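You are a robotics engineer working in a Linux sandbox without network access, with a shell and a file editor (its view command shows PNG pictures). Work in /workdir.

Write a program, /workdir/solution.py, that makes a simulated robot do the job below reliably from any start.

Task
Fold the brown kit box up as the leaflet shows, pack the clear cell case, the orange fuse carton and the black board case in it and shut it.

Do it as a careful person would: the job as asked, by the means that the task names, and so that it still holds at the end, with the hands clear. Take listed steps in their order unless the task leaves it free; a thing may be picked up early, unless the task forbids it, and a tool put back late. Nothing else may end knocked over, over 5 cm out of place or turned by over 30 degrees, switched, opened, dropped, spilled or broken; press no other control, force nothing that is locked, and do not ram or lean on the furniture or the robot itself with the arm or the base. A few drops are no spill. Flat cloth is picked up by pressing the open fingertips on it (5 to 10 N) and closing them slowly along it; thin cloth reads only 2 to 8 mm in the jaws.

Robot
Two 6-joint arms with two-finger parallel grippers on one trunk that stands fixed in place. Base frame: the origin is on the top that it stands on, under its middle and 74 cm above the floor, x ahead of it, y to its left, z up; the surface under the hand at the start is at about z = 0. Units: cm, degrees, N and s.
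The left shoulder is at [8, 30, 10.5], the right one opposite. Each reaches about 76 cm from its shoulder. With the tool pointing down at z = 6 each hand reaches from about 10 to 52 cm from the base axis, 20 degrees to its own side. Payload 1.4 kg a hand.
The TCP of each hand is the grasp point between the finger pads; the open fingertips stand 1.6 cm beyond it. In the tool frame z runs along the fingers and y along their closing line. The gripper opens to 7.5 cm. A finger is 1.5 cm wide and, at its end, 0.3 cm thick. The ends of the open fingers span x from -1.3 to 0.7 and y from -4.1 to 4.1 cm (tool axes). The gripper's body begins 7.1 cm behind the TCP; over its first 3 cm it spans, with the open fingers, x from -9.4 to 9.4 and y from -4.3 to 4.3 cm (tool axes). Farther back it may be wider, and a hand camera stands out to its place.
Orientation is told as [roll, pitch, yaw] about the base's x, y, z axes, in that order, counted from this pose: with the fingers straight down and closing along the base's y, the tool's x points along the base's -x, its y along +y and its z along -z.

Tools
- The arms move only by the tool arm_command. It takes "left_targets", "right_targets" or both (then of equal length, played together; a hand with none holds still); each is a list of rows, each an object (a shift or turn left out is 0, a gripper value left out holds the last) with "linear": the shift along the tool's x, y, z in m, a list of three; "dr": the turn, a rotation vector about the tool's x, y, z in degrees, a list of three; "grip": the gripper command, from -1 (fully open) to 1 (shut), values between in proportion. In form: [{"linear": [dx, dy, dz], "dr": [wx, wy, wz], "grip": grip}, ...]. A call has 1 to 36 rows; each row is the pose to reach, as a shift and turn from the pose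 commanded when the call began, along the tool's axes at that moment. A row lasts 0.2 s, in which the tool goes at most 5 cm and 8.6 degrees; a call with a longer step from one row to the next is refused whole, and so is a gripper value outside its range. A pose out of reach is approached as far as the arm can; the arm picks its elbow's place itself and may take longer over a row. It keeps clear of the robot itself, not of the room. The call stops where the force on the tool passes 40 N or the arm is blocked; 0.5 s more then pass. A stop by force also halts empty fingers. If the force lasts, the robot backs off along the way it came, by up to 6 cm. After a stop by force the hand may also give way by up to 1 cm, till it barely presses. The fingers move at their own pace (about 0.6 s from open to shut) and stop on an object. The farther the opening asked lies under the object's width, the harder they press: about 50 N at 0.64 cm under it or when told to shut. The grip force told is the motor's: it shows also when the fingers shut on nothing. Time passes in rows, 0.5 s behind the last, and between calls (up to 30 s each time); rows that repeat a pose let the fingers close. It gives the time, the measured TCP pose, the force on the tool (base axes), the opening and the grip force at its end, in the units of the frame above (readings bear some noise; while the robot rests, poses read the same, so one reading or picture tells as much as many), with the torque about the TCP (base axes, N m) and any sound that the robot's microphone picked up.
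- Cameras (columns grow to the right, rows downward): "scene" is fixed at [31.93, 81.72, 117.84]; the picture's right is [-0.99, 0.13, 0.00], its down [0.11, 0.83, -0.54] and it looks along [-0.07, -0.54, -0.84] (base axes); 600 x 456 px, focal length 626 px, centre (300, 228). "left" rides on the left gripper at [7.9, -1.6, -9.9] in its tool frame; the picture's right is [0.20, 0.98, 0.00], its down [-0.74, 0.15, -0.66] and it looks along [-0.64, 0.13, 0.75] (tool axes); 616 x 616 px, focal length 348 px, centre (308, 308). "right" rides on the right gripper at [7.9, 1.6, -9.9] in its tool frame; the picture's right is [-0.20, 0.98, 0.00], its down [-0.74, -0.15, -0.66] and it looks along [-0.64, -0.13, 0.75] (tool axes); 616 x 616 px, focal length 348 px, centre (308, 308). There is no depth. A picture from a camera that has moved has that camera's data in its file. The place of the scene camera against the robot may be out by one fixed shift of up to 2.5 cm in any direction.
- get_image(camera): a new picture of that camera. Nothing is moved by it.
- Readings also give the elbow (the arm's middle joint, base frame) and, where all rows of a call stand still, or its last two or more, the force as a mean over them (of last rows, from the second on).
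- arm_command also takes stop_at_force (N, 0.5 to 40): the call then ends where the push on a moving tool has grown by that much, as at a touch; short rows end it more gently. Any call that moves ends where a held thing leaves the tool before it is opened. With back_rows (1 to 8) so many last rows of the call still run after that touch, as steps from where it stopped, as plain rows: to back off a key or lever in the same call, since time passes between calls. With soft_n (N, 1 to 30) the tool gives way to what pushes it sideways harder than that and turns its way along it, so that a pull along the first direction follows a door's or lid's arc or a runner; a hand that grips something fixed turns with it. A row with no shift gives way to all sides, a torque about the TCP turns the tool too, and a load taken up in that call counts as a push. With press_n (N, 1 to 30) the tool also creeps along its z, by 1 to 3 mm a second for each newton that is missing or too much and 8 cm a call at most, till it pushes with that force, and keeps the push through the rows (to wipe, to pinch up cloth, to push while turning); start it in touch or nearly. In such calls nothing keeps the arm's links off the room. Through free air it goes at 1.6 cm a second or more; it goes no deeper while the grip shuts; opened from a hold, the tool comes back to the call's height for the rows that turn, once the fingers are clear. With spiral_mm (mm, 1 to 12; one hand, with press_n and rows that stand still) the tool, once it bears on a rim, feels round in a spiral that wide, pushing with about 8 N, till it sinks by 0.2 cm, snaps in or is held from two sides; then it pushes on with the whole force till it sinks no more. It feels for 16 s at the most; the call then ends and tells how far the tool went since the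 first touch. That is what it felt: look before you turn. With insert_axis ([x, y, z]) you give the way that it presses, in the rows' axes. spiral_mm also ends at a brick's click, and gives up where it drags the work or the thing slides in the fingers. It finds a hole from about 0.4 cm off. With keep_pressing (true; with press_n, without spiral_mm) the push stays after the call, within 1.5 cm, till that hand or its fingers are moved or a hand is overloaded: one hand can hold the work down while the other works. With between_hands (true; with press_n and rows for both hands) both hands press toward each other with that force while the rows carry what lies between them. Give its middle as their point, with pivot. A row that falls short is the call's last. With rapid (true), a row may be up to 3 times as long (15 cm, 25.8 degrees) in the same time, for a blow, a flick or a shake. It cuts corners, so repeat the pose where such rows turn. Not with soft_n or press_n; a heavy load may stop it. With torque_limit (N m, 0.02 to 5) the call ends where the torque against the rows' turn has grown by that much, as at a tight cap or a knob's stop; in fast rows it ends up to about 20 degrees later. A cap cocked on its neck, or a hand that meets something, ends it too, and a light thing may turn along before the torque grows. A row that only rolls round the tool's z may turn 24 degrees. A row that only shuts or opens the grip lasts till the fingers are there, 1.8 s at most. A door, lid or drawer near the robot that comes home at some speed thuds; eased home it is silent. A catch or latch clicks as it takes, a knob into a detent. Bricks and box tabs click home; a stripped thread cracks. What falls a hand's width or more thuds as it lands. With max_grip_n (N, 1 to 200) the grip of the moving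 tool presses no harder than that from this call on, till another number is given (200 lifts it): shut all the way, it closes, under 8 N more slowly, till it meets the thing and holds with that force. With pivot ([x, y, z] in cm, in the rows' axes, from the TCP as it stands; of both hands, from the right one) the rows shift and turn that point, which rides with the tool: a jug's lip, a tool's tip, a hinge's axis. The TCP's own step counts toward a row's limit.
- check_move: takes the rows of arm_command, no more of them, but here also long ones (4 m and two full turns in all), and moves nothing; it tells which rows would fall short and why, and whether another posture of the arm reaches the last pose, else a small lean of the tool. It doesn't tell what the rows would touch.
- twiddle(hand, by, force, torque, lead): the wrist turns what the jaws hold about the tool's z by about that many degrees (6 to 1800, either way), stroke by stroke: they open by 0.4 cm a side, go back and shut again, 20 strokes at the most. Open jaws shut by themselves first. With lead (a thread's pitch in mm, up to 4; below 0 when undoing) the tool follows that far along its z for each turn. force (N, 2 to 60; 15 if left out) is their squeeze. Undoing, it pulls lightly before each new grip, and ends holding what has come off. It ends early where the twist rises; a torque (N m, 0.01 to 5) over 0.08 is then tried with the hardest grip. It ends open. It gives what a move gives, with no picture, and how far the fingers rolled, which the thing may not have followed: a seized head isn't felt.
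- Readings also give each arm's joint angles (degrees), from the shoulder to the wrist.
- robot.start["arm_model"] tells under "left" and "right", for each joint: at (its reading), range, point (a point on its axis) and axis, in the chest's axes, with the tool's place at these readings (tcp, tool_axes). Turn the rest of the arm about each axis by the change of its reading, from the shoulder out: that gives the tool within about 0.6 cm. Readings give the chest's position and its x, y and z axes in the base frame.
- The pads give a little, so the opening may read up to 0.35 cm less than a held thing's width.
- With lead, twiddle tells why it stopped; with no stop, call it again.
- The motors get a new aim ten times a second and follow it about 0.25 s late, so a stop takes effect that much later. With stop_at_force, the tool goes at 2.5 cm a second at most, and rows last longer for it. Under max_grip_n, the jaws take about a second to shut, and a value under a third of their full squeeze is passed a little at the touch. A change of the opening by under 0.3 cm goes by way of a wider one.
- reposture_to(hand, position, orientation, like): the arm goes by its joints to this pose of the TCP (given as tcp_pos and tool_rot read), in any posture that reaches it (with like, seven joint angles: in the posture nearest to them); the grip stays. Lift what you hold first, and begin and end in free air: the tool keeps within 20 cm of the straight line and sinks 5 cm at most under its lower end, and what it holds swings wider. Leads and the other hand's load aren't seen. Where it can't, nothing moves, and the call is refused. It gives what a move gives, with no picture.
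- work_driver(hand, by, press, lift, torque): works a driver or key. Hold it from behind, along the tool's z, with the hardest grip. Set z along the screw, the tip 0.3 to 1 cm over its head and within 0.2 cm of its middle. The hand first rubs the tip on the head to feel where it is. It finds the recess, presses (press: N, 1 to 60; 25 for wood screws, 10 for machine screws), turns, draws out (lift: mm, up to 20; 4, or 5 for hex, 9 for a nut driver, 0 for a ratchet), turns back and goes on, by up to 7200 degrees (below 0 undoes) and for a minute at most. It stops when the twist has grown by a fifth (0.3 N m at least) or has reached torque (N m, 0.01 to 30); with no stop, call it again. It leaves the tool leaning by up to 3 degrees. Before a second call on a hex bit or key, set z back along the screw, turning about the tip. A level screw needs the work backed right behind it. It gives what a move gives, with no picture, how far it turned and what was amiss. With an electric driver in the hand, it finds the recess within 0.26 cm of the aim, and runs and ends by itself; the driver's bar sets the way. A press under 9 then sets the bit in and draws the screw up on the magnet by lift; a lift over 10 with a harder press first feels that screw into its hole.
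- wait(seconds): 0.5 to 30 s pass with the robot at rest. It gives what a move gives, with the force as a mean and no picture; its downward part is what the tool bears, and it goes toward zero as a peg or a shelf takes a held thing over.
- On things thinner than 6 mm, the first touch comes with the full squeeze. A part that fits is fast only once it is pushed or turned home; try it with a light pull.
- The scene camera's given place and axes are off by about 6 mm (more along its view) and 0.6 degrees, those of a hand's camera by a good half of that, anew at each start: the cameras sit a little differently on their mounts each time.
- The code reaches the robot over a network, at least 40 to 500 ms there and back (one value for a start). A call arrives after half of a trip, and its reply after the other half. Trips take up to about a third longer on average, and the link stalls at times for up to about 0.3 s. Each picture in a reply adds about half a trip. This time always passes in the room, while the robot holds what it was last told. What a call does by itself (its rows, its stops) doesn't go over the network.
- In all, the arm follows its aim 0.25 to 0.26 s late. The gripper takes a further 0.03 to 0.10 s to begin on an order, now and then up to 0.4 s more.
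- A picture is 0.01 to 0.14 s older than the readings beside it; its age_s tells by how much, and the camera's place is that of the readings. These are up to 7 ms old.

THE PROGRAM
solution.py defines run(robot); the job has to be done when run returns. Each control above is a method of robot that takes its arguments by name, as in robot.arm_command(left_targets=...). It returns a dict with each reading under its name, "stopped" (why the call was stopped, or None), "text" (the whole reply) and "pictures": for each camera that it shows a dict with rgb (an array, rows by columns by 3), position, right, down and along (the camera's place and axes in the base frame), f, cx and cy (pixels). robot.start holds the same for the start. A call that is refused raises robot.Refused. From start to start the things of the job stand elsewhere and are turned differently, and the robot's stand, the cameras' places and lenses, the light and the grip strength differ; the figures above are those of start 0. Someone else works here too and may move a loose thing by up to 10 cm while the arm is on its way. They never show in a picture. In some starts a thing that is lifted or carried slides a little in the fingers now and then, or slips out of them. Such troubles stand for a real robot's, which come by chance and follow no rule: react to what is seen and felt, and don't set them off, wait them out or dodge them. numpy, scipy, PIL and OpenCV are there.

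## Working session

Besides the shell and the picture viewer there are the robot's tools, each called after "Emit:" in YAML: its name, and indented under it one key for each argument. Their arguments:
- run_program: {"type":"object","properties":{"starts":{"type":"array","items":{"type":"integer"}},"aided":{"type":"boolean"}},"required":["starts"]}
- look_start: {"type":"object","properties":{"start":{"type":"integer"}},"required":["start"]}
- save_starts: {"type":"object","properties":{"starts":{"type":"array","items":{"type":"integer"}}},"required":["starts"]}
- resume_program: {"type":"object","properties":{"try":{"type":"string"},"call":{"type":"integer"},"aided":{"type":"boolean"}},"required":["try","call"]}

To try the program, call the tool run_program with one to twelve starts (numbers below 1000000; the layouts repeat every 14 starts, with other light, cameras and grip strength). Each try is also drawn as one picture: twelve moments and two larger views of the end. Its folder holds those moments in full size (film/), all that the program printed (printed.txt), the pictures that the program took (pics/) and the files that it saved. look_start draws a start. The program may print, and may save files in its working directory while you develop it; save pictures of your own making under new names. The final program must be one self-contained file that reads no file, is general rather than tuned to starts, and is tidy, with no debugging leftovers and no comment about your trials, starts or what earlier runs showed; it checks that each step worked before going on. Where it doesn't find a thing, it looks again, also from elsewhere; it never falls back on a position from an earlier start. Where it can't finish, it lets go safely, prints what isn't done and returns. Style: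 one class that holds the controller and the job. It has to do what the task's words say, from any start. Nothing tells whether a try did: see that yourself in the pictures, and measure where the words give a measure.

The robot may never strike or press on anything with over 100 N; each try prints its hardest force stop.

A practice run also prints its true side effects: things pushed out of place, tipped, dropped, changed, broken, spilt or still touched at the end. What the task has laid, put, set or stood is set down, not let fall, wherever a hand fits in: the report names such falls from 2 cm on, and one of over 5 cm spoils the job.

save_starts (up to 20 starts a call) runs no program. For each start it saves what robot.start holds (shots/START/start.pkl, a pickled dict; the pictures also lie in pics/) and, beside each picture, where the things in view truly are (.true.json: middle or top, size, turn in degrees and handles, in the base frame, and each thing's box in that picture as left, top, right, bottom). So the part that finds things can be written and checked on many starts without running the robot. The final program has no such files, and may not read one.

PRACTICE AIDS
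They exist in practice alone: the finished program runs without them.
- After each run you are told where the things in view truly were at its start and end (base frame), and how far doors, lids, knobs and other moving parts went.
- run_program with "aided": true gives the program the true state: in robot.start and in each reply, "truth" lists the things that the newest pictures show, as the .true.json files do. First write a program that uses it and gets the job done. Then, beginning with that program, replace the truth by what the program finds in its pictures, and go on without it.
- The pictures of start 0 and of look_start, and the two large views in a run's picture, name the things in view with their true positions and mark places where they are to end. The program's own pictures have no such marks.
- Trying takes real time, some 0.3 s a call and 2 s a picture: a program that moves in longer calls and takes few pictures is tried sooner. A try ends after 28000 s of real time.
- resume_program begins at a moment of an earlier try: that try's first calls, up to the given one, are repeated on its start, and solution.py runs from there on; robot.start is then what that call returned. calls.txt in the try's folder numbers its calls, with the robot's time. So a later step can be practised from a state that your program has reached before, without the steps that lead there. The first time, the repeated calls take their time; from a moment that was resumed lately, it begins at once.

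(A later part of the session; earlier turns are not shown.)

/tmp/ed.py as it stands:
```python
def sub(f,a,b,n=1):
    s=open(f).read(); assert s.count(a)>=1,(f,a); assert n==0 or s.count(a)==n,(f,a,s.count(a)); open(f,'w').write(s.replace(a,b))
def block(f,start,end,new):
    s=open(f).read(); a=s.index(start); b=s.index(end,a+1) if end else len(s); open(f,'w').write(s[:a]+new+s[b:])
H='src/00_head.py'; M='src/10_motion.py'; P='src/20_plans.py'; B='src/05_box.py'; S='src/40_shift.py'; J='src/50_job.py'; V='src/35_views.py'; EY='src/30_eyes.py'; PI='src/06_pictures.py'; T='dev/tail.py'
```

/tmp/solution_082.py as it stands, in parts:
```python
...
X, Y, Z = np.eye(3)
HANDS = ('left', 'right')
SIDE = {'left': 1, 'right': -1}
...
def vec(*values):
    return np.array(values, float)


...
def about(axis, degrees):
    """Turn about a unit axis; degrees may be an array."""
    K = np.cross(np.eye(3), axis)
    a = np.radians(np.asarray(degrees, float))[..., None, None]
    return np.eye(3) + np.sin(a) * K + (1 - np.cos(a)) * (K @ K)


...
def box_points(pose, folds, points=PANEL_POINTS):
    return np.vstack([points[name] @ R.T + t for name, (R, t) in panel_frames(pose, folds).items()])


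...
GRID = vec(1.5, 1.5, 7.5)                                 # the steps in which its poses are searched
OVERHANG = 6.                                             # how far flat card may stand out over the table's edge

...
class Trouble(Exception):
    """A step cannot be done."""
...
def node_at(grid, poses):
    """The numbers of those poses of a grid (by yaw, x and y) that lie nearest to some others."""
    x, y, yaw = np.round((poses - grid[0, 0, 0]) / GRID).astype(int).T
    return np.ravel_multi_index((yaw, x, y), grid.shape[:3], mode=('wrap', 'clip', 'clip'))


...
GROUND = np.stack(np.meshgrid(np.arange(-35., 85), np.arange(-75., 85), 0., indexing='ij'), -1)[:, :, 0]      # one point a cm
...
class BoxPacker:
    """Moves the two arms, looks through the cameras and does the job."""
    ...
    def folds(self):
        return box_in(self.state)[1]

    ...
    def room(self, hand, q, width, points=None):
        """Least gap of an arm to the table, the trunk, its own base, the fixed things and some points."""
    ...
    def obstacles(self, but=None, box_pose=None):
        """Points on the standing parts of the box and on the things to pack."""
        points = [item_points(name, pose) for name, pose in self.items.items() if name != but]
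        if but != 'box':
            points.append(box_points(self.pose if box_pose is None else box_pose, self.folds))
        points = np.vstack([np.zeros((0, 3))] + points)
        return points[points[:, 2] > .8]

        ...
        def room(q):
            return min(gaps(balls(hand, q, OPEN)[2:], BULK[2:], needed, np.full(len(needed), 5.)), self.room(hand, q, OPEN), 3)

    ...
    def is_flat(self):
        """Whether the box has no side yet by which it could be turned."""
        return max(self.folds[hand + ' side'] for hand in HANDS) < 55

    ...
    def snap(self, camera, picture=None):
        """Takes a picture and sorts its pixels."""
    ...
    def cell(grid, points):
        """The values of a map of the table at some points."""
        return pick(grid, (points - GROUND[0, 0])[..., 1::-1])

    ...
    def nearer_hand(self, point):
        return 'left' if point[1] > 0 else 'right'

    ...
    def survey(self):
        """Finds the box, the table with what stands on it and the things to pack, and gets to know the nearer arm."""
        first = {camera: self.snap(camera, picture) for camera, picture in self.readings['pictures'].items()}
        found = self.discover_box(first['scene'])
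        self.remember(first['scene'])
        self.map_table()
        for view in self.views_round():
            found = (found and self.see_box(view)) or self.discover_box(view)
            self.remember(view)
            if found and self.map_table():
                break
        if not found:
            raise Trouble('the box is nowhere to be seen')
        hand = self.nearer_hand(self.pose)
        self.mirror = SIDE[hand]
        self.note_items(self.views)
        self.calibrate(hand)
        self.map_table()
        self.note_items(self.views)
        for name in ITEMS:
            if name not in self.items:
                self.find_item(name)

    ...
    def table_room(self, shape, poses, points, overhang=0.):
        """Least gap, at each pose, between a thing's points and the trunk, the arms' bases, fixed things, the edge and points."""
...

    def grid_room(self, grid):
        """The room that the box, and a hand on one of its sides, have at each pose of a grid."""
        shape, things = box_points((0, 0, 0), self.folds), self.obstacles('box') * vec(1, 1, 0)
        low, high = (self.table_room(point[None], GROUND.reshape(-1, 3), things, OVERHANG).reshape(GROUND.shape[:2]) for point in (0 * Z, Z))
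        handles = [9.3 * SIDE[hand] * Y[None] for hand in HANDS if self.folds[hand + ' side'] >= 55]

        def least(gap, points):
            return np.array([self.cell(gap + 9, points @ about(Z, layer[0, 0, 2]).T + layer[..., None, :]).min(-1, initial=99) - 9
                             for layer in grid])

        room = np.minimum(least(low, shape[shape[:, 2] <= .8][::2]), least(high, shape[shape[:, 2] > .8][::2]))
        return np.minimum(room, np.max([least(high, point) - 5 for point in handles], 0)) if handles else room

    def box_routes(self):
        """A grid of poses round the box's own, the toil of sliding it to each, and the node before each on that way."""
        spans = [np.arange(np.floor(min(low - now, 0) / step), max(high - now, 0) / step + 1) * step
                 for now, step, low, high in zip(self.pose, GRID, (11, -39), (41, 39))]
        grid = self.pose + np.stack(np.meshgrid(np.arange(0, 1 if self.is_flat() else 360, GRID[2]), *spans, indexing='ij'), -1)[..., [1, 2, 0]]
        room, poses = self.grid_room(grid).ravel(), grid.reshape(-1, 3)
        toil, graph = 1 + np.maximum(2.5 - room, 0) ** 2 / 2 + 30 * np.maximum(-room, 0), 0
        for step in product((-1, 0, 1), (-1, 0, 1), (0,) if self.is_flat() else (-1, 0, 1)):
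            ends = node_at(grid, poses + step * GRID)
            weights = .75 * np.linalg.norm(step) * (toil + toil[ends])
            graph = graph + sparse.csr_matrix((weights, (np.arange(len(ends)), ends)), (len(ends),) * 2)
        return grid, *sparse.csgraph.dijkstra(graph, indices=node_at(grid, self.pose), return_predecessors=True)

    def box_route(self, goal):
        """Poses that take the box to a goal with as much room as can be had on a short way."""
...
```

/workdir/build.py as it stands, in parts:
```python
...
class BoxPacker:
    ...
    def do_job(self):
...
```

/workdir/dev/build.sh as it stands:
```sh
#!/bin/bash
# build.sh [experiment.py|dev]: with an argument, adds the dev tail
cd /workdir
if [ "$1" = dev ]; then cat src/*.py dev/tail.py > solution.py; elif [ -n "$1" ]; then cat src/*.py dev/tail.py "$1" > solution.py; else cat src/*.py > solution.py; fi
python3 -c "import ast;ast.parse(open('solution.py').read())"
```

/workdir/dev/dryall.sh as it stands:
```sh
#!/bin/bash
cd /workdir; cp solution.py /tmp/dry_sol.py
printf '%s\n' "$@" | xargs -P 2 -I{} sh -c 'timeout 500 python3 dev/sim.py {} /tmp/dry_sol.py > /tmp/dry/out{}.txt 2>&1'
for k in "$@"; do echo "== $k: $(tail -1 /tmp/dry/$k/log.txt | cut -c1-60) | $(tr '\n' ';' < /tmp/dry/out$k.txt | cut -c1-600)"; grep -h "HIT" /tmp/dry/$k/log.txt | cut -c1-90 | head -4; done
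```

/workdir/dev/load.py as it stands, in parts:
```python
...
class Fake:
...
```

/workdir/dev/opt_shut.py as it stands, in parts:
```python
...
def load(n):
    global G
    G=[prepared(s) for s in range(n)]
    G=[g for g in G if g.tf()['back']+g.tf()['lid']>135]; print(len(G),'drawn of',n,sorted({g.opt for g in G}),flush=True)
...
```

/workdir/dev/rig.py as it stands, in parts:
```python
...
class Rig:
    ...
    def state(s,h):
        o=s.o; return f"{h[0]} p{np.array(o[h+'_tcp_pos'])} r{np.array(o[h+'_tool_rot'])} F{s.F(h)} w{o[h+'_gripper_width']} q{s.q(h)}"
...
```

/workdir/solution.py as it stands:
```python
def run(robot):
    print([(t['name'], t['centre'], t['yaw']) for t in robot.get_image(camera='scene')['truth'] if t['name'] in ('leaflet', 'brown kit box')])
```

```bash
cd /workdir; cp /tmp/solution_082.py solution.py; cat > /tmp/d3.py <<'EOF'
exec(open('dev/load.py').read())
g=BoxPacker(Fake(142))
for c,p in g.readings['pictures'].items(): g.snap(c,p)
d=pickle.load(open('/tmp/g142.pkl','rb')); g.state[:]=d.pop('state'); g.__dict__.update(d)
tb=block((55.9,4.2,0),-139,vec(42,19.3,26.5),22); shape=box_points((0,0,0),g.folds); p0=g.pose
for dp in (0*X,vec(-.5,.5,1),vec(.5,-.5,-1)):
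  g.pose=p0+dp; grid,toil,_=g.box_routes()
  for goal in (vec(17,14.6,-27),vec(27,18,40),vec(22,9,60)):
    poses=g.box_route(goal); room=g.table_room(shape,poses,g.obstacles('box')*vec(1,1,0),OVERHANG)
    gap=lambda b:round(min((box_points(p,g.folds)@b[0].T-b[1]).max(-1).min() for p in poses[4:]),1)
    print(poses[-1],'toil',round(toil[node_at(grid,goal)]),'room',round(room[4:].min(),1),'leaflet',gap(g.blocks[0]),'true',gap(tb))
EOF
python3 /tmp/d3.py; cat > /tmp/e3.py <<'EOF'
exec(open('/tmp/ed.py').read())
sub(S,"""        low, high = (self.table_room(point[None], GROUND.reshape(-1, 3), things, OVERHANG).reshape(GROUND.shape[:2]) for point in (0 * Z, Z))
""","""        normals, offsets = self.blocks[0]
        leaflet = (GROUND @ normals.T - offsets).max(-1) - BERTH
        low, high = (np.minimum(self.table_room(point[None], GROUND.reshape(-1, 3), things, OVERHANG).reshape(leaflet.shape), leaflet)
                     for point in (0 * Z, Z))
""")
sub(B,"OVERHANG = 6. ","BERTH = 2.                                                # more room for the leaflet, which sliding card would hook and drag\nOVERHANG = 6. ")
sub(V,"""        hand = self.nearer_hand(self.pose)
        self.mirror""","""        if not self.blocks:
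            raise Trouble('the leaflet is nowhere to be seen')
        hand = self.nearer_hand(self.pose)
        self.mirror""") if False else None
sub(S,"""        normals, offsets = self.blocks[0]
        leaflet = (GROUND @ normals.T - offsets).max(-1) - BERTH
""","""        leaflet = np.full(GROUND.shape[:2], 99.)
        for normals, offsets in self.blocks[:1]:
            leaflet = (GROUND @ normals.T - offsets).max(-1) - BERTH
""")
EOF
python3 /tmp/e3.py; echo after; python3 /tmp/d3.py; bash dev/build.sh dev; timeout 100 bash dev/dryall.sh 2 9 2>&1 | tail | cut -c1-200; cp /tmp/solution_082.py solution.py
```

```text
[ 17.   14.6 -27. ] toil 49 room -0.4 leaflet -0.4 true -1.4
[  27.   18. -320.] toil 86 room -0.4 leaflet 2.3 true 0.6
[  22.    9. -300.] toil 60 room 0.5 leaflet 1.6 true 0.1
[ 17.   14.6 -27. ] toil 57 room -0.4 leaflet -0.4 true -1.4
[  27.   18. -320.] toil 89 room -0.4 leaflet 1.8 true 0.1
[  22.    9. -300.] toil 56 room 1.3 leaflet 1.8 true 0.1
[ 17.   14.6 -27. ] toil 50 room -0.4 leaflet -0.4 true -1.4
[  27.   18. -320.] toil 83 room -0.4 leaflet 1.6 true 0.3
[  22.    9. -300.] toil 62 room 0.6 leaflet 1.6 true 0.3
after
[ 17.   14.6 -27. ] toil 176 room -0.4 leaflet -0.4 true -1.4
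[  27.   18. -320.] toil 146 room -0.4 leaflet 2.9 true 1.2
[  22.    9. -300.] toil 121 room 0.6 leaflet 2.9 true 1.2
[ 17.   14.6 -27. ] toil 234 room -0.4 leaflet -0.4 true -1.4
[  27.   18. -320.] toil 157 room -0.4 leaflet 3.4 true 1.8
[  22.    9. -300.] toil 125 room 0.4 leaflet 3.4 true 1.8
[ 17.   14.6 -27. ] toil 227 room -0.4 leaflet -0.4 true -1.4
[  27.   18. -320.] toil 192 room -0.4 leaflet 2.0 true 0.8
[  22.    9. -300.] toil 172 room 0.7 leaflet 2.0 true 0.8
== 2: #852 t1482 END cpu79 pics147  | The box is folded, packed and shut.;
#37 t69     ! ['HIT left body -2.1'] [0.2, -0.3, 0.5] [-0.4, -1.1, -0.4]
#38 t74     ! ['HIT left body -1.7'] [0.2, -0.3, 0.5] [-0.4, -1.1, -0.4]
#79 t154     ! ['HIT box -0.6 at [  22.3   10.2 -112.8]'] [0.2, -0.3, 0.5] [-0.4, -1.1, -0
#80 t157     ! ['HIT box -0.5 at [  20.1    4.7 -112.8]'] [0.2, -0.3, 0.5] [-0.4, -1.1, -0
== 9: #828 t1415 END cpu78 pics145  | The box is folded, packed and shut.;
```

```bash
cd /workdir; cp /tmp/src_082/* src/; cat > /tmp/e3.py <<'EOF'
exec(open('/tmp/ed.py').read())
block(S,"    def grid_room(self, grid):","    def box_routes(self):",'''    def least_gap(self, grid, gap, points):
        """The least value of a map of the table under some points of the box, at each pose of a grid."""
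        return np.array([self.cell(gap + 9, points @ about(Z, layer[0, 0, 2]).T + layer[..., None, :]).min(-1, initial=99) - 9
                         for layer in grid])

    def grid_room(self, grid):
        """The room that the box, and a hand on one of its sides, have at each pose of a grid."""
        shape, things = box_points((0, 0, 0), self.folds), self.obstacles('box') * vec(1, 1, 0)
        low, high = (self.table_room(point[None], GROUND.reshape(-1, 3), things, OVERHANG).reshape(GROUND.shape[:2]) for point in (0 * Z, Z))
        handles = [self.least_gap(grid, high, 9.3 * SIDE[hand] * Y[None]) - 5 for hand in HANDS if self.folds[hand + ' side'] >= 55]
        room = np.minimum(self.least_gap(grid, low, shape[shape[:, 2] <= .8][::2]), self.least_gap(grid, high, shape[shape[:, 2] > .8][::2]))
        return np.minimum(room, np.max(handles, 0)) if handles else room

    def hooking(self, grid):
        """How unwelcome each pose of a grid is for lying near the leaflet, which turning card would hook and drag along."""
        if self.is_flat() or not self.blocks:
            return np.zeros(grid.shape[:3])
        normals, offsets = self.blocks[0]
        gap = self.least_gap(grid, (GROUND @ normals.T - offsets).max(-1), box_points((0, 0, 0), self.folds)[::2])
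        return 3 * np.clip(3.3 - gap, 0, 5) ** 2

''')
sub(S,"""        toil, graph = 1 + np.maximum(2.5 - room, 0) ** 2 / 2 + 30 * np.maximum(-room, 0), 0
""","""        toil, graph = 1 + np.maximum(2.5 - room, 0) ** 2 / 2 + 30 * np.maximum(-room, 0) + self.hooking(grid).ravel(), 0
""")
EOF
python3 /tmp/e3.py; python3 /tmp/d3.py; bash dev/build.sh dev; timeout 150 bash dev/dryall.sh 2 9 2>&1 | tail | cut -c1-200; cp /tmp/solution_082.py solution.py
```

```text
[ 17.   14.6 -27. ] toil 133 room -0.4 leaflet -0.4 true -1.4
[  27.   18. -320.] toil 129 room -0.4 leaflet 2.6 true 1.7
[  22.    9. -300.] toil 103 room 0.6 leaflet 2.5 true 1.0
[ 17.   14.6 -27. ] toil 192 room -0.4 leaflet -0.4 true -1.4
[  27.   18. -320.] toil 131 room -0.4 leaflet 2.9 true 1.8
[  22.    9. -300.] toil 98 room 1.1 leaflet 2.7 true 1.3
[ 17.   14.6 -27. ] toil 159 room -0.4 leaflet -0.4 true -1.4
[  27.   18. -320.] toil 143 room -0.4 leaflet 2.6 true 1.3
[  22.    9. -300.] toil 122 room 1.0 leaflet 2.6 true 0.9
== 2: #854 t1498 END cpu86 pics146  | The box is folded, packed and shut.;
#37 t69     ! ['HIT left body -2.1'] [0.2, -0.3, 0.5] [-0.4, -1.1, -0.4]
#38 t74     ! ['HIT left body -1.7'] [0.2, -0.3, 0.5] [-0.4, -1.1, -0.4]
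#563 t993     ! ['HIT left block -1.1'] [0.2, -0.3, 0.5] [-0.4, -1.1, -0.4]
#578 t1018     ! ['HIT left block -0.9'] [0.2, -0.3, 0.5] [-0.4, -1.1, -0.4]
== 9: #800 t1381 END cpu87 pics141  | The box is folded, packed and shut.;
```

```bash
cd /workdir; bash dev/build.sh; cp solution.py /tmp/solution_final.py; rm -rf /tmp/src_086; cp -r src /tmp/src_086; cat >> solution.py <<'EOF'


class Capped(BoxPacker):
    def call(self, control, **arguments):
        if self.readings.get('time_s', 0) > 2350 or time.time() - self.began > 3200:
            raise TimeoutError
        super().call(control, **arguments)


def run(robot):
    Capped.began = time.time()
    try:
        Capped(robot).do_job()
    except TimeoutError:
        print('Not done: out of time.')


import time
EOF
python3 -c "import solution; print('ok')"
```

```text
ok
```

Emit:
run_program:
  starts: [150,151,152,153,154,155,156,157,158,159]

```text
start 150: the program ran to its end; ended at 1774 s after 891 calls; force stops 0; side effects: none; picture: runs/086_start150/film.png
truly, at the start (base frame, cm): brown kit box middle [25.0, -11.5, 0.2], turned 161.0 degrees; clear cell case middle [8.9, -9.4, 1.2], turned 170.0 degrees; brown kit box inside top [24.9, -11.6, 0.3], turned 161.0 degrees; orange fuse carton middle [22.7, 14.8, 1.4], turned 180.0 degrees; black board case middle [3.5, -47.0, 1.1], turned -43.0 degrees; brown kit box left back ear middle [32.9, -22.9, 0.2], turned to 0.0 degrees (shut 90.0, open 0.0); brown kit box left lid wing middle [29.3, -30.3, 0.2], turned to 0.0 degrees (shut 90.0, open 0.0); parts bin middle [53.5, 25.0, 6.3], turned -90.0 degrees; leaflet middle [53.8, -17.4, 13.3], turned -83.0 degrees; brown kit box left side middle [35.5, -15.0, 0.2], turned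 to 0.0 degrees (shut 90.0, open 0.0); brown kit box back wall middle [22.3, -19.4, 0.2], turned to -0.0 degrees (shut 90.0, open 0.0); brown kit box lid middle [19.8, -26.9, 0.2], turned to -0.0 degrees (shut 90.0, open 0.0); brown kit box left front ear middle [38.2, -7.0, 0.2], turned to 0.0 degrees (shut 90.0, open 0.0); brown kit box lid flap middle [17.5, -33.9, 0.2], turned to 0.0 degrees (shut 90.0, open 0.0); brown kit box front wall middle [27.7, -3.5, 0.2], turned to -0.0 degrees (shut 90.0, open 0.0); brown kit box inner wall middle [29.1, 0.8, 0.2], turned to 0.0 degrees (shut 90.0, open 0.0)
truly, at the end (base frame, cm): brown kit box middle [25.4, -1.3, 0.2], turned 89.0 degrees; brown kit box left lid wing middle [24.6, -11.4, 5.1], turned to -2.8 degrees (shut 90.0, open 0.0); brown kit box right lid wing middle [25.2, 7.2, 3.7], turned to 99.8 degrees (shut 90.0, open 0.0); brown kit box right side middle [25.6, 7.8, 2.1], turned to 90.7 degrees (shut 90.0, open 0.0); brown kit box lid middle [24.6, -1.3, 5.0], turned to 84.6 degrees (shut 90.0, open 0.0); brown kit box right back ear middle [19.5, 5.7, 2.1], turned to 89.2 degrees (shut 90.0, open 0.0); brown kit box back wall middle [18.9, -1.2, 2.1], turned to 85.7 degrees (shut 90.0, open 0.0); leaflet middle [54.7, -17.4, 13.3], turned -84.0 degrees; parts bin middle [53.5, 25.0, 6.3], turned -90.0 degrees
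truly, parts that move: brown kit box left back ear turns from 90 (shut) to 0 (open) degrees: 0 at the start, -69.8 to 156.7 on the way, 91.4 at the end; brown kit box left lid wing turns from 90 (shut) to 0 (open) degrees: 0 at the start, -2.8 to 121 on the way, -2.8 at the end; brown kit box left side turns from 90 (shut) to 0 (open) degrees: 0 at the start, 0 to 157.9 on the way, 88.8 at the end; brown kit box back wall turns from 90 (shut) to 0 (open) degrees: -0 at the start, -0.3 to 90.9 on the way, 85.7 at the end; brown kit box lid turns from 90 (shut) to 0 (open) degrees: -0 at the start, -3.4 to 90.2 on the way, 84.6 at the end; brown kit box left front ear turns from 90 (shut) to 0 (open) degrees: 0 at the start, -69.9 to 160.8 on the way, 89.5 at the end; brown kit box lid flap turns from 90 (shut) to 0 (open) degrees: 0 at the start, 0 to 131.1 on the way, 89.9 at the end; brown kit box front wall turns from 90 (shut) to 0 (open) degrees: -0 at the start, -0.1 to 90.7 on the way, 89.3 at the end
The box is folded, packed and shut.

start 151: the program ran to its end; ended at 1522 s after 845 calls; force stops 0; side effects: none; picture: runs/086_start151/film.png
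truly, at the start (base frame, cm): brown kit box middle [20.1, 15.5, 0.2], turned -46.0 degrees; clear cell case middle [26.7, 46.5, 1.2], turned 118.0 degrees; brown kit box inside top [20.2, 15.6, 0.3], turned -46.0 degrees; orange fuse carton middle [52.5, 32.4, 1.4], turned 139.0 degrees; black board case middle [0.0, 13.4, 1.1], turned -7.0 degrees; brown kit box right front ear middle [21.8, 1.6, 0.2], turned to 0.0 degrees (shut 90.0, open 0.0); brown kit box left lid wing middle [24.8, 34.2, 0.2], turned to 0.0 degrees (shut 90.0, open 0.0); leaflet middle [50.7, 1.1, 13.3], turned -126.0 degrees; brown kit box right side middle [27.9, 7.5, 0.2], turned to 0.0 degrees (shut 90.0, open 0.0); brown kit box left back ear middle [18.3, 29.2, 0.2], turned to 0.0 degrees (shut 90.0, open 0.0); brown kit box lid flap middle [37.0, 32.0, 0.2], turned to 0.0 degrees (shut 90.0, open 0.0); brown kit box inner wall middle [10.9, 6.4, 0.2], turned to 0.0 degrees (shut 90.0, open 0.0); brown kit box wall top middle [12.5, 8.0, 0.2], turned to -0.0 degrees (shut 90.0, open 0.0); brown kit box lid middle [31.7, 26.8, 0.2], turned to -0.0 degrees (shut 90.0, open 0.0); brown kit box front wall middle [14.1, 9.6, 0.2], turned to -0.0 degrees (shut 90.0, open 0.0); brown kit box right back ear middle [33.8, 13.4, 0.2], turned to 0.0 degrees (shut 90.0, open 0.0)
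truly, at the end (base frame, cm): brown kit box inside top [25.3, 3.5, 0.3], turned 76.0 degrees; brown kit box right lid wing middle [27.0, 11.8, 2.4], turned to 100.6 degrees (shut 90.0, open 0.0); brown kit box right side middle [27.7, 12.3, 2.1], turned to 91.3 degrees (shut 90.0, open 0.0); brown kit box lid middle [24.7, 3.7, 3.8], turned to 95.0 degrees (shut 90.0, open 0.0); brown kit box back wall middle [19.1, 5.1, 2.1], turned to 86.9 degrees (shut 90.0, open 0.0); brown kit box left side middle [23.2, -5.4, 2.1], turned to 90.1 degrees (shut 90.0, open 0.0); brown kit box left lid wing middle [22.9, -4.6, 2.4], turned to 99.6 degrees (shut 90.0, open 0.0); brown kit box wall top middle [31.3, 2.0, 4.1], turned to 84.7 degrees (shut 90.0, open 0.0); brown kit box lid flap middle [30.5, 2.2, 2.1], turned to 84.3 degrees (shut 90.0, open 0.0); brown kit box inner wall middle [31.0, 2.1, 2.2], turned to 94.2 degrees (shut 90.0, open 0.0); brown kit box front wall middle [31.7, 1.9, 2.1], turned to 89.2 degrees (shut 90.0, open 0.0)
truly, parts that move: brown kit box right front ear turns from 90 (shut) to 0 (open) degrees: 0 at the start, -69.4 to 154.9 on the way, 89.5 at the end; brown kit box left lid wing turns from 90 (shut) to 0 (open) degrees: 0 at the start, 0 to 170.6 on the way, 99.6 at the end; brown kit box right side turns from 90 (shut) to 0 (open) degrees: 0 at the start, 0 to 158.1 on the way, 91.3 at the end; brown kit box left back ear turns from 90 (shut) to 0 (open) degrees: 0 at the start, -43.3 to 153.4 on the way, 89.3 at the end; brown kit box lid flap turns from 90 (shut) to 0 (open) degrees: 0 at the start, 0 to 119.5 on the way, 84.3 at the end; brown kit box inner wall turns from 90 (shut) to 0 (open) degrees: 0 at the start, 0 to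 111 on the way, 94.2 at the end; brown kit box wall top turns from 90 (shut) to 0 (open) degrees: -0 at the start, -0 to 95.1 on the way, 84.7 at the end; brown kit box lid turns from 90 (shut) to 0 (open) degrees: -0 at the start, -3.6 to 95 on the way, 95 at the end
The box is folded, packed and shut.

start 152: the program ran to its end; ended at 2032 s after 1083 calls; force stops 0; side effects: none; picture: runs/086_start152/film.png
truly, at the start (base frame, cm): brown kit box middle [27.1, 33.3, 0.2], turned 81.0 degrees; clear cell case middle [28.7, 59.2, 1.2], turned 152.0 degrees; brown kit box inside top [27.0, 33.3, 0.3], turned 81.0 degrees; orange fuse carton middle [45.4, 48.1, 1.4], turned -30.0 degrees; brown kit box inner wall middle [39.9, 31.2, 0.2], turned to 0.0 degrees (shut 90.0, open 0.0); brown kit box wall top middle [37.7, 31.6, 0.2], turned to -0.0 degrees (shut 90.0, open 0.0); brown kit box front wall middle [35.4, 32.0, 0.2], turned to -0.0 degrees (shut 90.0, open 0.0); brown kit box left front ear middle [33.7, 21.0, 0.2], turned to 0.0 degrees (shut 90.0, open 0.0); brown kit box right front ear middle [37.3, 42.9, 0.2], turned to 0.0 degrees (shut 90.0, open 0.0); brown kit box left side middle [25.4, 22.3, 0.2], turned to 0.0 degrees (shut 90.0, open 0.0); brown kit box right side middle [28.9, 44.3, 0.2], turned to 0.0 degrees (shut 90.0, open 0.0); brown kit box back wall middle [18.9, 34.7, 0.2], turned to -0.0 degrees (shut 90.0, open 0.0); leaflet middle [54.7, 8.8, 13.3], turned -142.0 degrees; brown kit box left back ear middle [17.2, 23.7, 0.2], turned to 0.0 degrees (shut 90.0, open 0.0); brown kit box right back ear middle [20.7, 45.6, 0.2], turned to 0.0 degrees (shut 90.0, open 0.0); brown kit box lid middle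 [11.1, 35.9, 0.2], turned to 0.0 degrees (shut 90.0, open 0.0)
truly, at the end (base frame, cm): brown kit box inside top [21.2, 15.2, 0.3], turned 119.0 degrees; brown kit box right side middle [17.0, 23.3, 2.1], turned to 89.7 degrees (shut 90.0, open 0.0); brown kit box wall top middle [26.7, 18.2, 4.1], turned to 80.7 degrees (shut 90.0, open 0.0); brown kit box lid middle [20.7, 14.9, 3.9], turned to 94.5 degrees (shut 90.0, open 0.0); brown kit box inner wall middle [26.4, 18.0, 2.3], turned to 98.1 degrees (shut 90.0, open 0.0); brown kit box lid flap middle [26.0, 17.8, 2.2], turned to 84.9 degrees (shut 90.0, open 0.0); brown kit box front wall middle [27.0, 18.4, 2.1], turned to 89.3 degrees (shut 90.0, open 0.0); brown kit box back wall middle [15.6, 12.2, 2.1], turned to 86.9 degrees (shut 90.0, open 0.0); brown kit box left lid wing middle [24.9, 7.7, 2.5], turned to 102.0 degrees (shut 90.0, open 0.0); brown kit box left side middle [25.7, 7.3, 2.1], turned to 90.7 degrees (shut 90.0, open 0.0)
truly, parts that move: brown kit box inner wall turns from 90 (shut) to 0 (open) degrees: 0 at the start, 0 to 112 on the way, 98.1 at the end; brown kit box wall top turns from 90 (shut) to 0 (open) degrees: -0 at the start, -0 to 97.8 on the way, 80.7 at the end; brown kit box front wall turns from 90 (shut) to 0 (open) degrees: -0 at the start, -0.1 to 90.7 on the way, 89.3 at the end; brown kit box left front ear turns from 90 (shut) to 0 (open) degrees: 0 at the start, -65.7 to 155 on the way, 89.5 at the end; brown kit box right front ear turns from 90 (shut) to 0 (open) degrees: 0 at the start, -38.8 to 161.1 on the way, 89.5 at the end; brown kit box left side turns from 90 (shut) to 0 (open) degrees: 0 at the start, 0 to 156.8 on the way, 90.7 at the end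; brown kit box right side turns from 90 (shut) to 0 (open) degrees: 0 at the start, 0 to 149.1 on the way, 89.7 at the end; brown kit box back wall turns from 90 (shut) to 0 (open) degrees: -0 at the start, -0.3 to 90.8 on the way, 86.9 at the end
flap: the box is not where it was
flap: the box is not where it was
The box is folded, packed and shut.

start 153: the program ran to its end; ended at 1876 s after 914 calls; force stops 1, the hardest at 40 N; side effects: none; picture: runs/086_start153/film.png
truly, at the start (base frame, cm): brown kit box middle [27.9, 29.6, 0.2], turned -81.0 degrees; clear cell case middle [43.5, 52.8, 1.2], turned 92.0 degrees; brown kit box inside top [28.0, 29.6, 0.3], turned -81.0 degrees; orange fuse carton middle [57.9, 42.7, 1.4], turned -95.0 degrees; black board case middle [17.4, 7.7, 1.1], turned -9.0 degrees; brown kit box left side middle [26.0, 40.5, 0.2], turned to 0.0 degrees (shut 90.0, open 0.0); brown kit box left front ear middle [17.7, 39.1, 0.2], turned to 0.0 degrees (shut 90.0, open 0.0); brown kit box left back ear middle [34.2, 41.9, 0.2], turned to 0.0 degrees (shut 90.0, open 0.0); brown kit box left lid wing middle [42.4, 42.3, 0.2], turned to 0.0 degrees (shut 90.0, open 0.0); brown kit box front wall middle [19.6, 28.2, 0.2], turned to -0.0 degrees (shut 90.0, open 0.0); leaflet middle [57.4, 5.5, 13.3], turned -141.0 degrees; brown kit box wall top middle [17.3, 27.8, 0.2], turned to -0.0 degrees (shut 90.0, open 0.0); brown kit box back wall middle [36.1, 30.9, 0.2], turned to -0.0 degrees (shut 90.0, open 0.0); brown kit box inner wall middle [15.1, 27.4, 0.2], turned to 0.0 degrees (shut 90.0, open 0.0); brown kit box lid middle [43.9, 32.2, 0.2], turned to -0.0 degrees (shut 90.0, open 0.0);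 brown kit box lid flap middle [51.2, 33.4, 0.2], turned to 0.0 degrees (shut 90.0, open 0.0)
truly, at the end (base frame, cm): brown kit box inside top [26.4, 3.8, 0.3], turned 59.0 degrees; brown kit box right back ear middle [24.8, 12.8, 2.1], turned to 89.3 degrees (shut 90.0, open 0.0); brown kit box right lid wing middle [30.5, 11.3, 2.3], turned to 96.2 degrees (shut 90.0, open 0.0); brown kit box right side middle [31.2, 11.6, 2.1], turned to 89.8 degrees (shut 90.0, open 0.0); brown kit box back wall middle [20.9, 7.1, 2.1], turned to 87.0 degrees (shut 90.0, open 0.0); brown kit box lid middle [25.9, 4.1, 3.7], turned to 95.9 degrees (shut 90.0, open 0.0); brown kit box left side middle [21.8, -4.1, 2.1], turned to 90.0 degrees (shut 90.0, open 0.0); brown kit box left lid wing middle [21.7, -3.3, 2.3], turned to 101.0 degrees (shut 90.0, open 0.0); brown kit box wall top middle [31.7, 0.6, 4.1], turned to 81.3 degrees (shut 90.0, open 0.0); brown kit box lid flap middle [31.0, 1.0, 1.9], turned to 83.5 degrees (shut 90.0, open 0.0); brown kit box inner wall middle [31.4, 0.8, 2.2], turned to 97.6 degrees (shut 90.0, open 0.0); brown kit box front wall middle [32.0, 0.4, 2.1], turned to 89.3 degrees (shut 90.0, open 0.0)
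truly, parts that move: brown kit box left side turns from 90 (shut) to 0 (open) degrees: 0 at the start, 0 to 147.5 on the way, 90 at the end; brown kit box left front ear turns from 90 (shut) to 0 (open) degrees: 0 at the start, -32.5 to 143.8 on the way, 89.5 at the end; brown kit box left back ear turns from 90 (shut) to 0 (open) degrees: 0 at the start, -32.4 to 154.2 on the way, 89.3 at the end; brown kit box left lid wing turns from 90 (shut) to 0 (open) degrees: 0 at the start, 0 to 172 on the way, 101 at the end; brown kit box front wall turns from 90 (shut) to 0 (open) degrees: -0 at the start, -0.1 to 90.7 on the way, 89.3 at the end; brown kit box wall top turns from 90 (shut) to 0 (open) degrees: -0 at the start, -0 to 95.7 on the way, 81.3 at the end; brown kit box back wall turns from 90 (shut) to 0 (open) degrees: -0 at the start, -0.3 to 90.7 on the way, 87 at the end; brown kit box inner wall turns from 90 (shut) to 0 (open) degrees: 0 at the start, 0 to 112.4 on the way, 97.6 at the end
left side: stopped in row 7 (right hand): the force on the tool passed its limit at 40 N (the readings are from after the stop); the commanded pose is now the measured one
The box is folded, packed and shut.

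start 154: the program ran to its end; ended at 1118 s after 556 calls; force stops 2, the hardest at 40 N; side effects: none; picture: runs/086_start154/film.png
truly, at the start (base frame, cm): brown kit box middle [15.8, 15.2, 0.2], turned -101.0 degrees; brown kit box inside top [16.0, 15.1, 0.3], turned -101.0 degrees; orange fuse carton middle [34.7, 31.0, 1.4], turned -146.0 degrees; black board case middle [9.0, -10.8, 1.1], turned -166.0 degrees; brown kit box left lid wing middle [34.0, 22.0, 0.2], turned to 0.0 degrees (shut 90.0, open 0.0); brown kit box left back ear middle [26.1, 24.5, 0.2], turned to 0.0 degrees (shut 90.0, open 0.0); brown kit box lid flap middle [39.1, 10.7, 0.2], turned to 0.0 degrees (shut 90.0, open 0.0); brown kit box lid middle [31.8, 12.1, 0.2], turned to -0.0 degrees (shut 90.0, open 0.0); brown kit box left side middle [18.0, 26.1, 0.2], turned to 0.0 degrees (shut 90.0, open 0.0); brown kit box back wall middle [24.1, 13.6, 0.2], turned to -0.0 degrees (shut 90.0, open 0.0); brown kit box right lid wing middle [30.1, 2.1, 0.2], turned to 0.0 degrees (shut 90.0, open 0.0); leaflet middle [49.3, -5.3, 13.3], turned -136.0 degrees; brown kit box left front ear middle [9.6, 27.7, 0.2], turned to 0.0 degrees (shut 90.0, open 0.0); brown kit box right back ear middle [21.9, 2.7, 0.2], turned to 0.0 degrees (shut 90.0, open 0.0); brown kit box front wall middle [7.6, 16.8, 0.2], turned to -0.0 degrees (shut 90.0, open 0.0); brown kit box right side middle [13.7, 4.3, 0.2], turned to 0.0 degrees (shut 90.0, open 0.0)
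truly, at the end (base frame, cm): brown kit box middle [18.6, 15.7, 0.2], turned -103.0 degrees; clear cell case middle [25.3, 37.8, 1.2], turned -162.0 degrees; brown kit box inside top [18.8, 15.6, 0.3], turned -103.0 degrees; black board case middle [9.0, -10.8, 1.1], turned -166.0 degrees; brown kit box left side middle [21.1, 26.4, 0.7], turned to 17.6 degrees (shut 90.0, open 0.0); brown kit box left front ear middle [12.8, 28.3, 0.7], turned to 0.0 degrees (shut 90.0, open 0.0); brown kit box left back ear middle [29.1, 24.5, 0.7], turned to 0.3 degrees (shut 90.0, open 0.0); brown kit box front wall middle [10.4, 17.5, 0.2], turned to 0.1 degrees (shut 90.0, open 0.0); brown kit box back wall middle [26.8, 13.8, 0.2], turned to 0.1 degrees (shut 90.0, open 0.0); brown kit box wall top middle [8.2, 18.1, 0.2], turned to -0.0 degrees (shut 90.0, open 0.0); brown kit box left lid wing middle [36.9, 21.9, 0.2], turned to 0.2 degrees (shut 90.0, open 0.0); brown kit box inner wall middle [6.0, 18.6, 0.2], turned to -0.0 degrees (shut 90.0, open 0.0); brown kit box lid middle [34.4, 12.1, 0.2], turned to -0.2 degrees (shut 90.0, open 0.0); brown kit box right side middle [16.1, 4.8, 0.2], turned to 0.6 degrees (shut 90.0, open 0.0); brown kit box right front ear middle [7.9, 6.8, 0.2], turned to -0.0 degrees (shut 90.0, open 0.0); brown kit box right back ear middle [24.2, 3.0, 0.2], turned to 0.5 degrees (shut 90.0, open 0.0)
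truly, parts that move: brown kit box left lid wing turns from 90 (shut) to 0 (open) degrees: 0 at the start, 0 to 0.3 on the way, 0.2 at the end; brown kit box left back ear turns from 90 (shut) to 0 (open) degrees: 0 at the start, 0 to 0.4 on the way, 0.3 at the end; brown kit box lid flap turns from 90 (shut) to 0 (open) degrees: 0 at the start, 0 to 0 on the way, -0 at the end; brown kit box lid turns from 90 (shut) to 0 (open) degrees: -0 at the start, -0.2 to -0 on the way, -0.2 at the end; brown kit box left side turns from 90 (shut) to 0 (open) degrees: 0 at the start, 0 to 39.2 on the way, 17.6 at the end; brown kit box back wall turns from 90 (shut) to 0 (open) degrees: -0 at the start, -0 to 0.3 on the way, 0.1 at the end; brown kit box right lid wing turns from 90 (shut) to 0 (open) degrees: 0 at the start, 0 to 0.1 on the way, 0.1 at the end; brown kit box left front ear turns from 90 (shut) to 0 (open) degrees: 0 at the start, 0 to 0.1 on the way, 0 at the end
black board case: no hand can carry the black board case
left side: stopped in row 2 (left hand): the force on the tool passed its limit at 40 N (the readings are from after the stop); the commanded pose is now the measured one
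left side: the finger slips off the edge
left side: the box is not where it was
left side: stopped in row 5 (left hand): the force on the tool passed its limit at 40 N (the readings are from after the stop); the commanded pose is now the measured one
left side: the box is not where it was
left side: the box is not where it was
left side: the box is not where it was
left side: the box is not where it was
Not done: the step "left side" and those after it, because it did not succeed in 10 tries.

start 155: the program ran to its end; ended at 2341 s after 1081 calls; force stops 0; side effects: none; picture: runs/086_start155/film.png
truly, at the start (base frame, cm): brown kit box middle [31.5, 37.5, 0.2], turned -26.0 degrees; clear cell case middle [52.5, 60.2, 1.2], turned -26.0 degrees; brown kit box inside top [31.5, 37.7, 0.3], turned -26.0 degrees; orange fuse carton middle [53.7, 50.4, 1.4], turned -25.0 degrees; black board case middle [17.9, 1.7, 1.1], turned 77.0 degrees; brown kit box left lid wing middle [29.5, 56.8, 0.2], turned to 0.0 degrees (shut 90.0, open 0.0); brown kit box left back ear middle [25.1, 49.8, 0.2], turned to 0.0 degrees (shut 90.0, open 0.0); brown kit box left side middle [21.5, 42.3, 0.2], turned to 0.0 degrees (shut 90.0, open 0.0); brown kit box lid middle [38.5, 52.1, 0.2], turned to -0.0 degrees (shut 90.0, open 0.0); brown kit box lid flap middle [41.7, 58.8, 0.2], turned to 0.0 degrees (shut 90.0, open 0.0); brown kit box back wall middle [35.1, 45.0, 0.2], turned to -0.0 degrees (shut 90.0, open 0.0); brown kit box left front ear middle [17.8, 34.7, 0.2], turned to 0.0 degrees (shut 90.0, open 0.0); brown kit box right lid wing middle [47.8, 47.9, 0.2], turned to 0.0 degrees (shut 90.0, open 0.0); brown kit box front wall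 middle [27.8, 30.0, 0.2], turned to -0.0 degrees (shut 90.0, open 0.0); brown kit box right back ear middle [45.1, 40.2, 0.2], turned to 0.0 degrees (shut 90.0, open 0.0); brown kit box wall top middle [26.8, 27.9, 0.2], turned to -0.0 degrees (shut 90.0, open 0.0)
truly, at the end (base frame, cm): brown kit box middle [26.0, 2.4, 0.2], turned 90.0 degrees; clear cell case middle [26.1, -3.2, 1.5], turned 89.0 degrees; brown kit box inside top [25.8, 2.4, 0.3], turned 90.0 degrees; orange fuse carton middle [26.2, 2.1, 1.7], turned 90.0 degrees; black board case middle [26.1, 7.3, 1.4], turned -88.0 degrees; brown kit box left lid wing middle [13.6, -6.0, 8.4], turned to 101.5 degrees (shut 90.0, open 0.0); brown kit box right lid wing middle [13.6, 10.8, 8.4], turned to 102.0 degrees (shut 90.0, open 0.0); brown kit box right side middle [25.9, 11.6, 2.1], turned to 89.9 degrees (shut 90.0, open 0.0); brown kit box left back ear middle [20.0, -4.5, 2.1], turned to 91.2 degrees (shut 90.0, open 0.0); brown kit box right back ear middle [19.9, 9.3, 2.1], turned to 90.0 degrees (shut 90.0, open 0.0); brown kit box lid middle [12.8, 2.4, 7.2], turned to 0.4 degrees (shut 90.0, open 0.0); brown kit box left side middle [26.0, -6.7, 2.1], turned to 90.0 degrees (shut 90.0, open 0.0); brown kit box right front ear middle [32.0, 9.2, 2.1], turned to 89.5 degrees (shut 90.0, open 0.0); brown kit box back wall middle [18.2, 2.4, 1.6], turned to 45.9 degrees (shut 90.0, open 0.0); brown kit box wall top middle [32.1, 2.4, 4.1], turned to 77.8 degrees (shut 90.0, open 0.0); brown kit box inner wall middle [31.7, 2.4, 2.3], turned to 100.9 degrees (shut 90.0, open 0.0)
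truly, parts that move: brown kit box left lid wing turns from 90 (shut) to 0 (open) degrees: 0 at the start, 0 to 170.8 on the way, 101.5 at the end; brown kit box left back ear turns from 90 (shut) to 0 (open) degrees: 0 at the start, -29.3 to 156.7 on the way, 91.2 at the end; brown kit box left side turns from 90 (shut) to 0 (open) degrees: 0 at the start, 0 to 146.8 on the way, 90 at the end; brown kit box lid turns from 90 (shut) to 0 (open) degrees: -0 at the start, -3.6 to 11 on the way, 0.4 at the end; brown kit box lid flap turns from 90 (shut) to 0 (open) degrees: 0 at the start, 0 to 107.1 on the way, 62.6 at the end; brown kit box back wall turns from 90 (shut) to 0 (open) degrees: -0 at the start, -0.4 to 90.7 on the way, 45.9 at the end; brown kit box left front ear turns from 90 (shut) to 0 (open) degrees: 0 at the start, -29.3 to 153.7 on the way, 89.5 at the end; brown kit box right lid wing turns from 90 (shut) to 0 (open) degrees: 0 at the start, 0 to 171.3 on the way, 102 at the end
left side: stopped in row 2 (left hand): the arm was blocked (hand on something outside); the commanded pose is now the measured one
left side: stopped in row 2 (left hand): the arm was blocked (hand on something outside); the commanded pose is now the measured one
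left side: stopped in row 2 (left hand): the arm was blocked (hand on something outside); the commanded pose is now the measured one
shut: the right arm has no free way
shut: the right arm has no free way
shut: the right arm has no free way
shut: the right arm has no free way
shut: a move was refused (it found no way there; nothing moved)
shut: a move was refused (it found no way there; nothing moved)
shut: a move was refused (it found no way there; nothing moved)
shut: a move was refused (it found no way there; nothing moved)
shut: a move was refused (it found no way there; nothing moved)
shut: a move was refused (it found no way there; nothing moved)
shut: a move was refused (it found no way there; nothing moved)
Not done: the step "shut" and those after it, because it did not succeed in 10 tries.

start 156: the program ran to its end; ended at 1597 s after 893 calls; force stops 0; side effects: none; picture: runs/086_start156/film.png
truly, at the start (base frame, cm): brown kit box middle [24.5, 33.3, 0.2], turned 157.0 degrees; clear cell case middle [32.3, 50.7, 1.2], turned -12.0 degrees; brown kit box inside top [24.4, 33.1, 0.3], turned 157.0 degrees; orange fuse carton middle [47.8, 35.0, 1.4], turned 147.0 degrees; black board case middle [0.5, 17.8, 1.1], turned -95.0 degrees; brown kit box left side middle [34.7, 28.9, 0.2], turned to 0.0 degrees (shut 90.0, open 0.0); brown kit box left front ear middle [38.1, 36.7, 0.2], turned to 0.0 degrees (shut 90.0, open 0.0); brown kit box left back ear middle [31.4, 21.3, 0.2], turned to 0.0 degrees (shut 90.0, open 0.0); brown kit box front wall middle [27.8, 41.0, 0.2], turned to -0.0 degrees (shut 90.0, open 0.0); brown kit box wall top middle [28.7, 43.1, 0.2], turned to -0.0 degrees (shut 90.0, open 0.0);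 brown kit box inner wall middle [29.6, 45.1, 0.2], turned to 0.0 degrees (shut 90.0, open 0.0); brown kit box back wall middle [21.2, 25.6, 0.2], turned to -0.0 degrees (shut 90.0, open 0.0); brown kit box left lid wing middle [27.3, 14.1, 0.2], turned to 0.0 degrees (shut 90.0, open 0.0); brown kit box lid middle [18.1, 18.4, 0.2], turned to -0.0 degrees (shut 90.0, open 0.0); leaflet middle [55.9, 4.2, 13.3], turned -139.0 degrees; brown kit box right side middle [14.3, 37.6, 0.2], turned to 0.0 degrees (shut 90.0, open 0.0)
truly, at the end (base frame, cm): brown kit box inside top [21.6, 12.8, 0.3], turned 108.0 degrees; brown kit box right lid wing middle [18.8, 20.7, 2.5], turned to 101.5 degrees (shut 90.0, open 0.0); brown kit box right side middle [19.0, 21.5, 2.1], turned to 89.9 degrees (shut 90.0, open 0.0); brown kit box wall top middle [27.6, 14.7, 4.1], turned to 79.5 degrees (shut 90.0, open 0.0); brown kit box lid middle [21.1, 12.6, 4.0], turned to 94.0 degrees (shut 90.0, open 0.0); brown kit box right back ear middle [13.9, 17.6, 2.1], turned to 89.3 degrees (shut 90.0, open 0.0); brown kit box lid flap middle [26.8, 14.4, 2.3], turned to 85.3 degrees (shut 90.0, open 0.0); brown kit box inner wall middle [27.2, 14.6, 2.3], turned to 99.3 degrees (shut 90.0, open 0.0); brown kit box front wall middle [27.9, 14.8, 2.1], turned to 89.3 degrees (shut 90.0, open 0.0); brown kit box back wall middle [15.6, 10.9, 2.1], turned to 86.9 degrees (shut 90.0, open 0.0); brown kit box left side middle [24.5, 4.1, 2.1], turned to 89.9 degrees (shut 90.0, open 0.0)
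truly, parts that move: brown kit box left side turns from 90 (shut) to 0 (open) degrees: 0 at the start, 0 to 157 on the way, 89.9 at the end; brown kit box left front ear turns from 90 (shut) to 0 (open) degrees: 0 at the start, -66.6 to 151.5 on the way, 89.5 at the end; brown kit box left back ear turns from 90 (shut) to 0 (open) degrees: 0 at the start, -66.6 to 155.3 on the way, 89.3 at the end; brown kit box front wall turns from 90 (shut) to 0 (open) degrees: -0 at the start, -0.1 to 90.7 on the way, 89.3 at the end; brown kit box wall top turns from 90 (shut) to 0 (open) degrees: -0 at the start, -0 to 95.5 on the way, 79.5 at the end; brown kit box inner wall turns from 90 (shut) to 0 (open) degrees: 0 at the start, 0 to 113.6 on the way, 99.3 at the end; brown kit box back wall turns from 90 (shut) to 0 (open) degrees: -0 at the start, -0.5 to 90.7 on the way, 86.9 at the end; brown kit box left lid wing turns from 90 (shut) to 0 (open) degrees: 0 at the start, 0 to 172 on the way, 101.4 at the end
right wing: stopped in row 1 (right hand): the arm was blocked (hand on something outside); the commanded pose is now the measured one
The box is folded, packed and shut.

start 157: the program ran to its end; ended at 2163 s after 1130 calls; force stops 1, the hardest at 40 N; side effects: none; picture: runs/086_start157/film.png
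truly, at the start (base frame, cm): brown kit box middle [35.4, 33.8, 0.2], turned 170.0 degrees; clear cell case middle [37.1, 55.7, 1.2], turned 108.0 degrees; brown kit box inside top [35.4, 33.6, 0.3], turned 170.0 degrees; orange fuse carton middle [55.7, 49.0, 1.4], turned 1.0 degrees; black board case middle [11.8, 4.4, 1.1], turned 128.0 degrees; brown kit box right front ear middle [26.0, 44.1, 0.2], turned to 0.0 degrees (shut 90.0, open 0.0); brown kit box inner wall middle [37.7, 46.5, 0.2], turned to 0.0 degrees (shut 90.0, open 0.0); brown kit box wall top middle [37.3, 44.3, 0.2], turned to -0.0 degrees (shut 90.0, open 0.0); brown kit box front wall middle [36.9, 42.0, 0.2], turned to -0.0 degrees (shut 90.0, open 0.0); brown kit box right side middle [24.5, 35.7, 0.2], turned to 0.0 degrees (shut 90.0, open 0.0); leaflet middle [49.4, -1.8, 13.3], turned -125.0 degrees; brown kit box right back ear middle [23.0, 27.6, 0.2], turned to 0.0 degrees (shut 90.0, open 0.0); brown kit box left front ear middle [47.8, 40.1, 0.2], turned to 0.0 degrees (shut 90.0, open 0.0); brown kit box back wall middle [33.9, 25.5, 0.2], turned to -0.0 degrees (shut 90.0, open 0.0); brown kit box left side middle [46.3, 31.8, 0.2], turned to 0.0 degrees (shut 90.0, open 0.0); brown kit box right lid wing middle [22.5, 19.4, 0.2], turned to 0.0 degrees (shut 90.0, open 0.0)
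truly, at the end (base frame, cm): brown kit box middle [24.7, 5.3, 0.2], turned 98.0 degrees; brown kit box inside top [24.5, 5.3, 0.3], turned 98.0 degrees; brown kit box right side middle [23.4, 14.4, 2.1], turned to 90.0 degrees (shut 90.0, open 0.0); brown kit box right lid wing middle [23.0, 13.6, 2.5], turned to 101.4 degrees (shut 90.0, open 0.0); brown kit box right front ear middle [29.8, 12.8, 2.1], turned to 89.5 degrees (shut 90.0, open 0.0); brown kit box lid middle [24.0, 5.2, 3.9], turned to 94.2 degrees (shut 90.0, open 0.0); brown kit box wall top middle [30.7, 6.2, 4.1], turned to 82.0 degrees (shut 90.0, open 0.0); brown kit box lid flap middle [29.9, 6.0, 2.3], turned to 85.2 degrees (shut 90.0, open 0.0); brown kit box inner wall middle [30.4, 6.1, 2.2], turned to 96.8 degrees (shut 90.0, open 0.0); brown kit box back wall middle [18.2, 4.4, 2.1], turned to 86.9 degrees (shut 90.0, open 0.0); brown kit box front wall middle [31.1, 6.2, 2.1], turned to 89.3 degrees (shut 90.0, open 0.0); brown kit box left side middle [26.0, -3.7, 2.1], turned to 90.6 degrees (shut 90.0, open 0.0)
truly, parts that move: brown kit box right front ear turns from 90 (shut) to 0 (open) degrees: 0 at the start, -69.1 to 154.9 on the way, 89.5 at the end; brown kit box inner wall turns from 90 (shut) to 0 (open) degrees: 0 at the start, 0 to 112.9 on the way, 96.8 at the end; brown kit box wall top turns from 90 (shut) to 0 (open) degrees: -0 at the start, -0 to 95 on the way, 82 at the end; brown kit box front wall turns from 90 (shut) to 0 (open) degrees: -0 at the start, -0.1 to 90.7 on the way, 89.3 at the end; brown kit box right side turns from 90 (shut) to 0 (open) degrees: 0 at the start, 0 to 157.7 on the way, 90 at the end; brown kit box right back ear turns from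 90 (shut) to 0 (open) degrees: 0 at the start, -69.1 to 157 on the way, 89.3 at the end; brown kit box left front ear turns from 90 (shut) to 0 (open) degrees: 0 at the start, -32.6 to 154.5 on the way, 89.5 at the end; brown kit box back wall turns from 90 (shut) to 0 (open) degrees: -0 at the start, -0.5 to 90.7 on the way, 86.9 at the end
left side: stopped in row 6 (left hand): the arm was blocked (hand on something outside); the commanded pose is now the measured one
left side: stopped in row 6 (left hand): the arm was blocked (hand on something outside); the commanded pose is now the measured one
left side: stopped in row 2 (left hand): the arm was blocked; the commanded pose is now the measured one
left side: a pose was out of reach
right side: a pose was out of reach
right side: a pose was out of reach
orange fuse carton: no hand can carry the orange fuse carton
The box is folded, packed and shut.

start 158: the program ran to its end; ended at 1588 s after 822 calls; force stops 0; side effects: none; picture: runs/086_start158/film.png
truly, at the start (base frame, cm): brown kit box middle [25.3, 29.6, 0.2], turned -141.0 degrees; clear cell case middle [28.8, 53.1, 1.2], turned -65.0 degrees; brown kit box inside top [25.4, 29.4, 0.3], turned -141.0 degrees; orange fuse carton middle [52.2, 42.6, 1.4], turned 10.0 degrees; black board case middle [19.8, 2.6, 1.1], turned 98.0 degrees; brown kit box inner wall middle [17.1, 39.6, 0.2], turned to 0.0 degrees (shut 90.0, open 0.0); brown kit box wall top middle [18.5, 37.8, 0.2], turned to -0.0 degrees (shut 90.0, open 0.0); brown kit box left front ear middle [28.5, 43.2, 0.2], turned to 0.0 degrees (shut 90.0, open 0.0); brown kit box front wall middle [20.0, 36.1, 0.2], turned to -0.0 degrees (shut 90.0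, open 0.0); brown kit box left side middle [33.9, 36.6, 0.2], turned to 0.0 degrees (shut 90.0, open 0.0); brown kit box right front ear middle [11.3, 29.1, 0.2], turned to 0.0 degrees (shut 90.0, open 0.0); brown kit box right side middle [16.7, 22.5, 0.2], turned to 0.0 degrees (shut 90.0, open 0.0); brown kit box left back ear middle [39.1, 30.2, 0.2], turned to 0.0 degrees (shut 90.0, open 0.0); brown kit box right lid wing middle [27.9, 10.4, 0.2], turned to 0.0 degrees (shut 90.0, open 0.0); brown kit box back wall middle [30.6, 23.1, 0.2], turned to -0.0 degrees (shut 90.0, open 0.0); brown kit box lid flap middle [40.3, 11.3, 0.2], turned to 0.0 degrees (shut 90.0, open 0.0)
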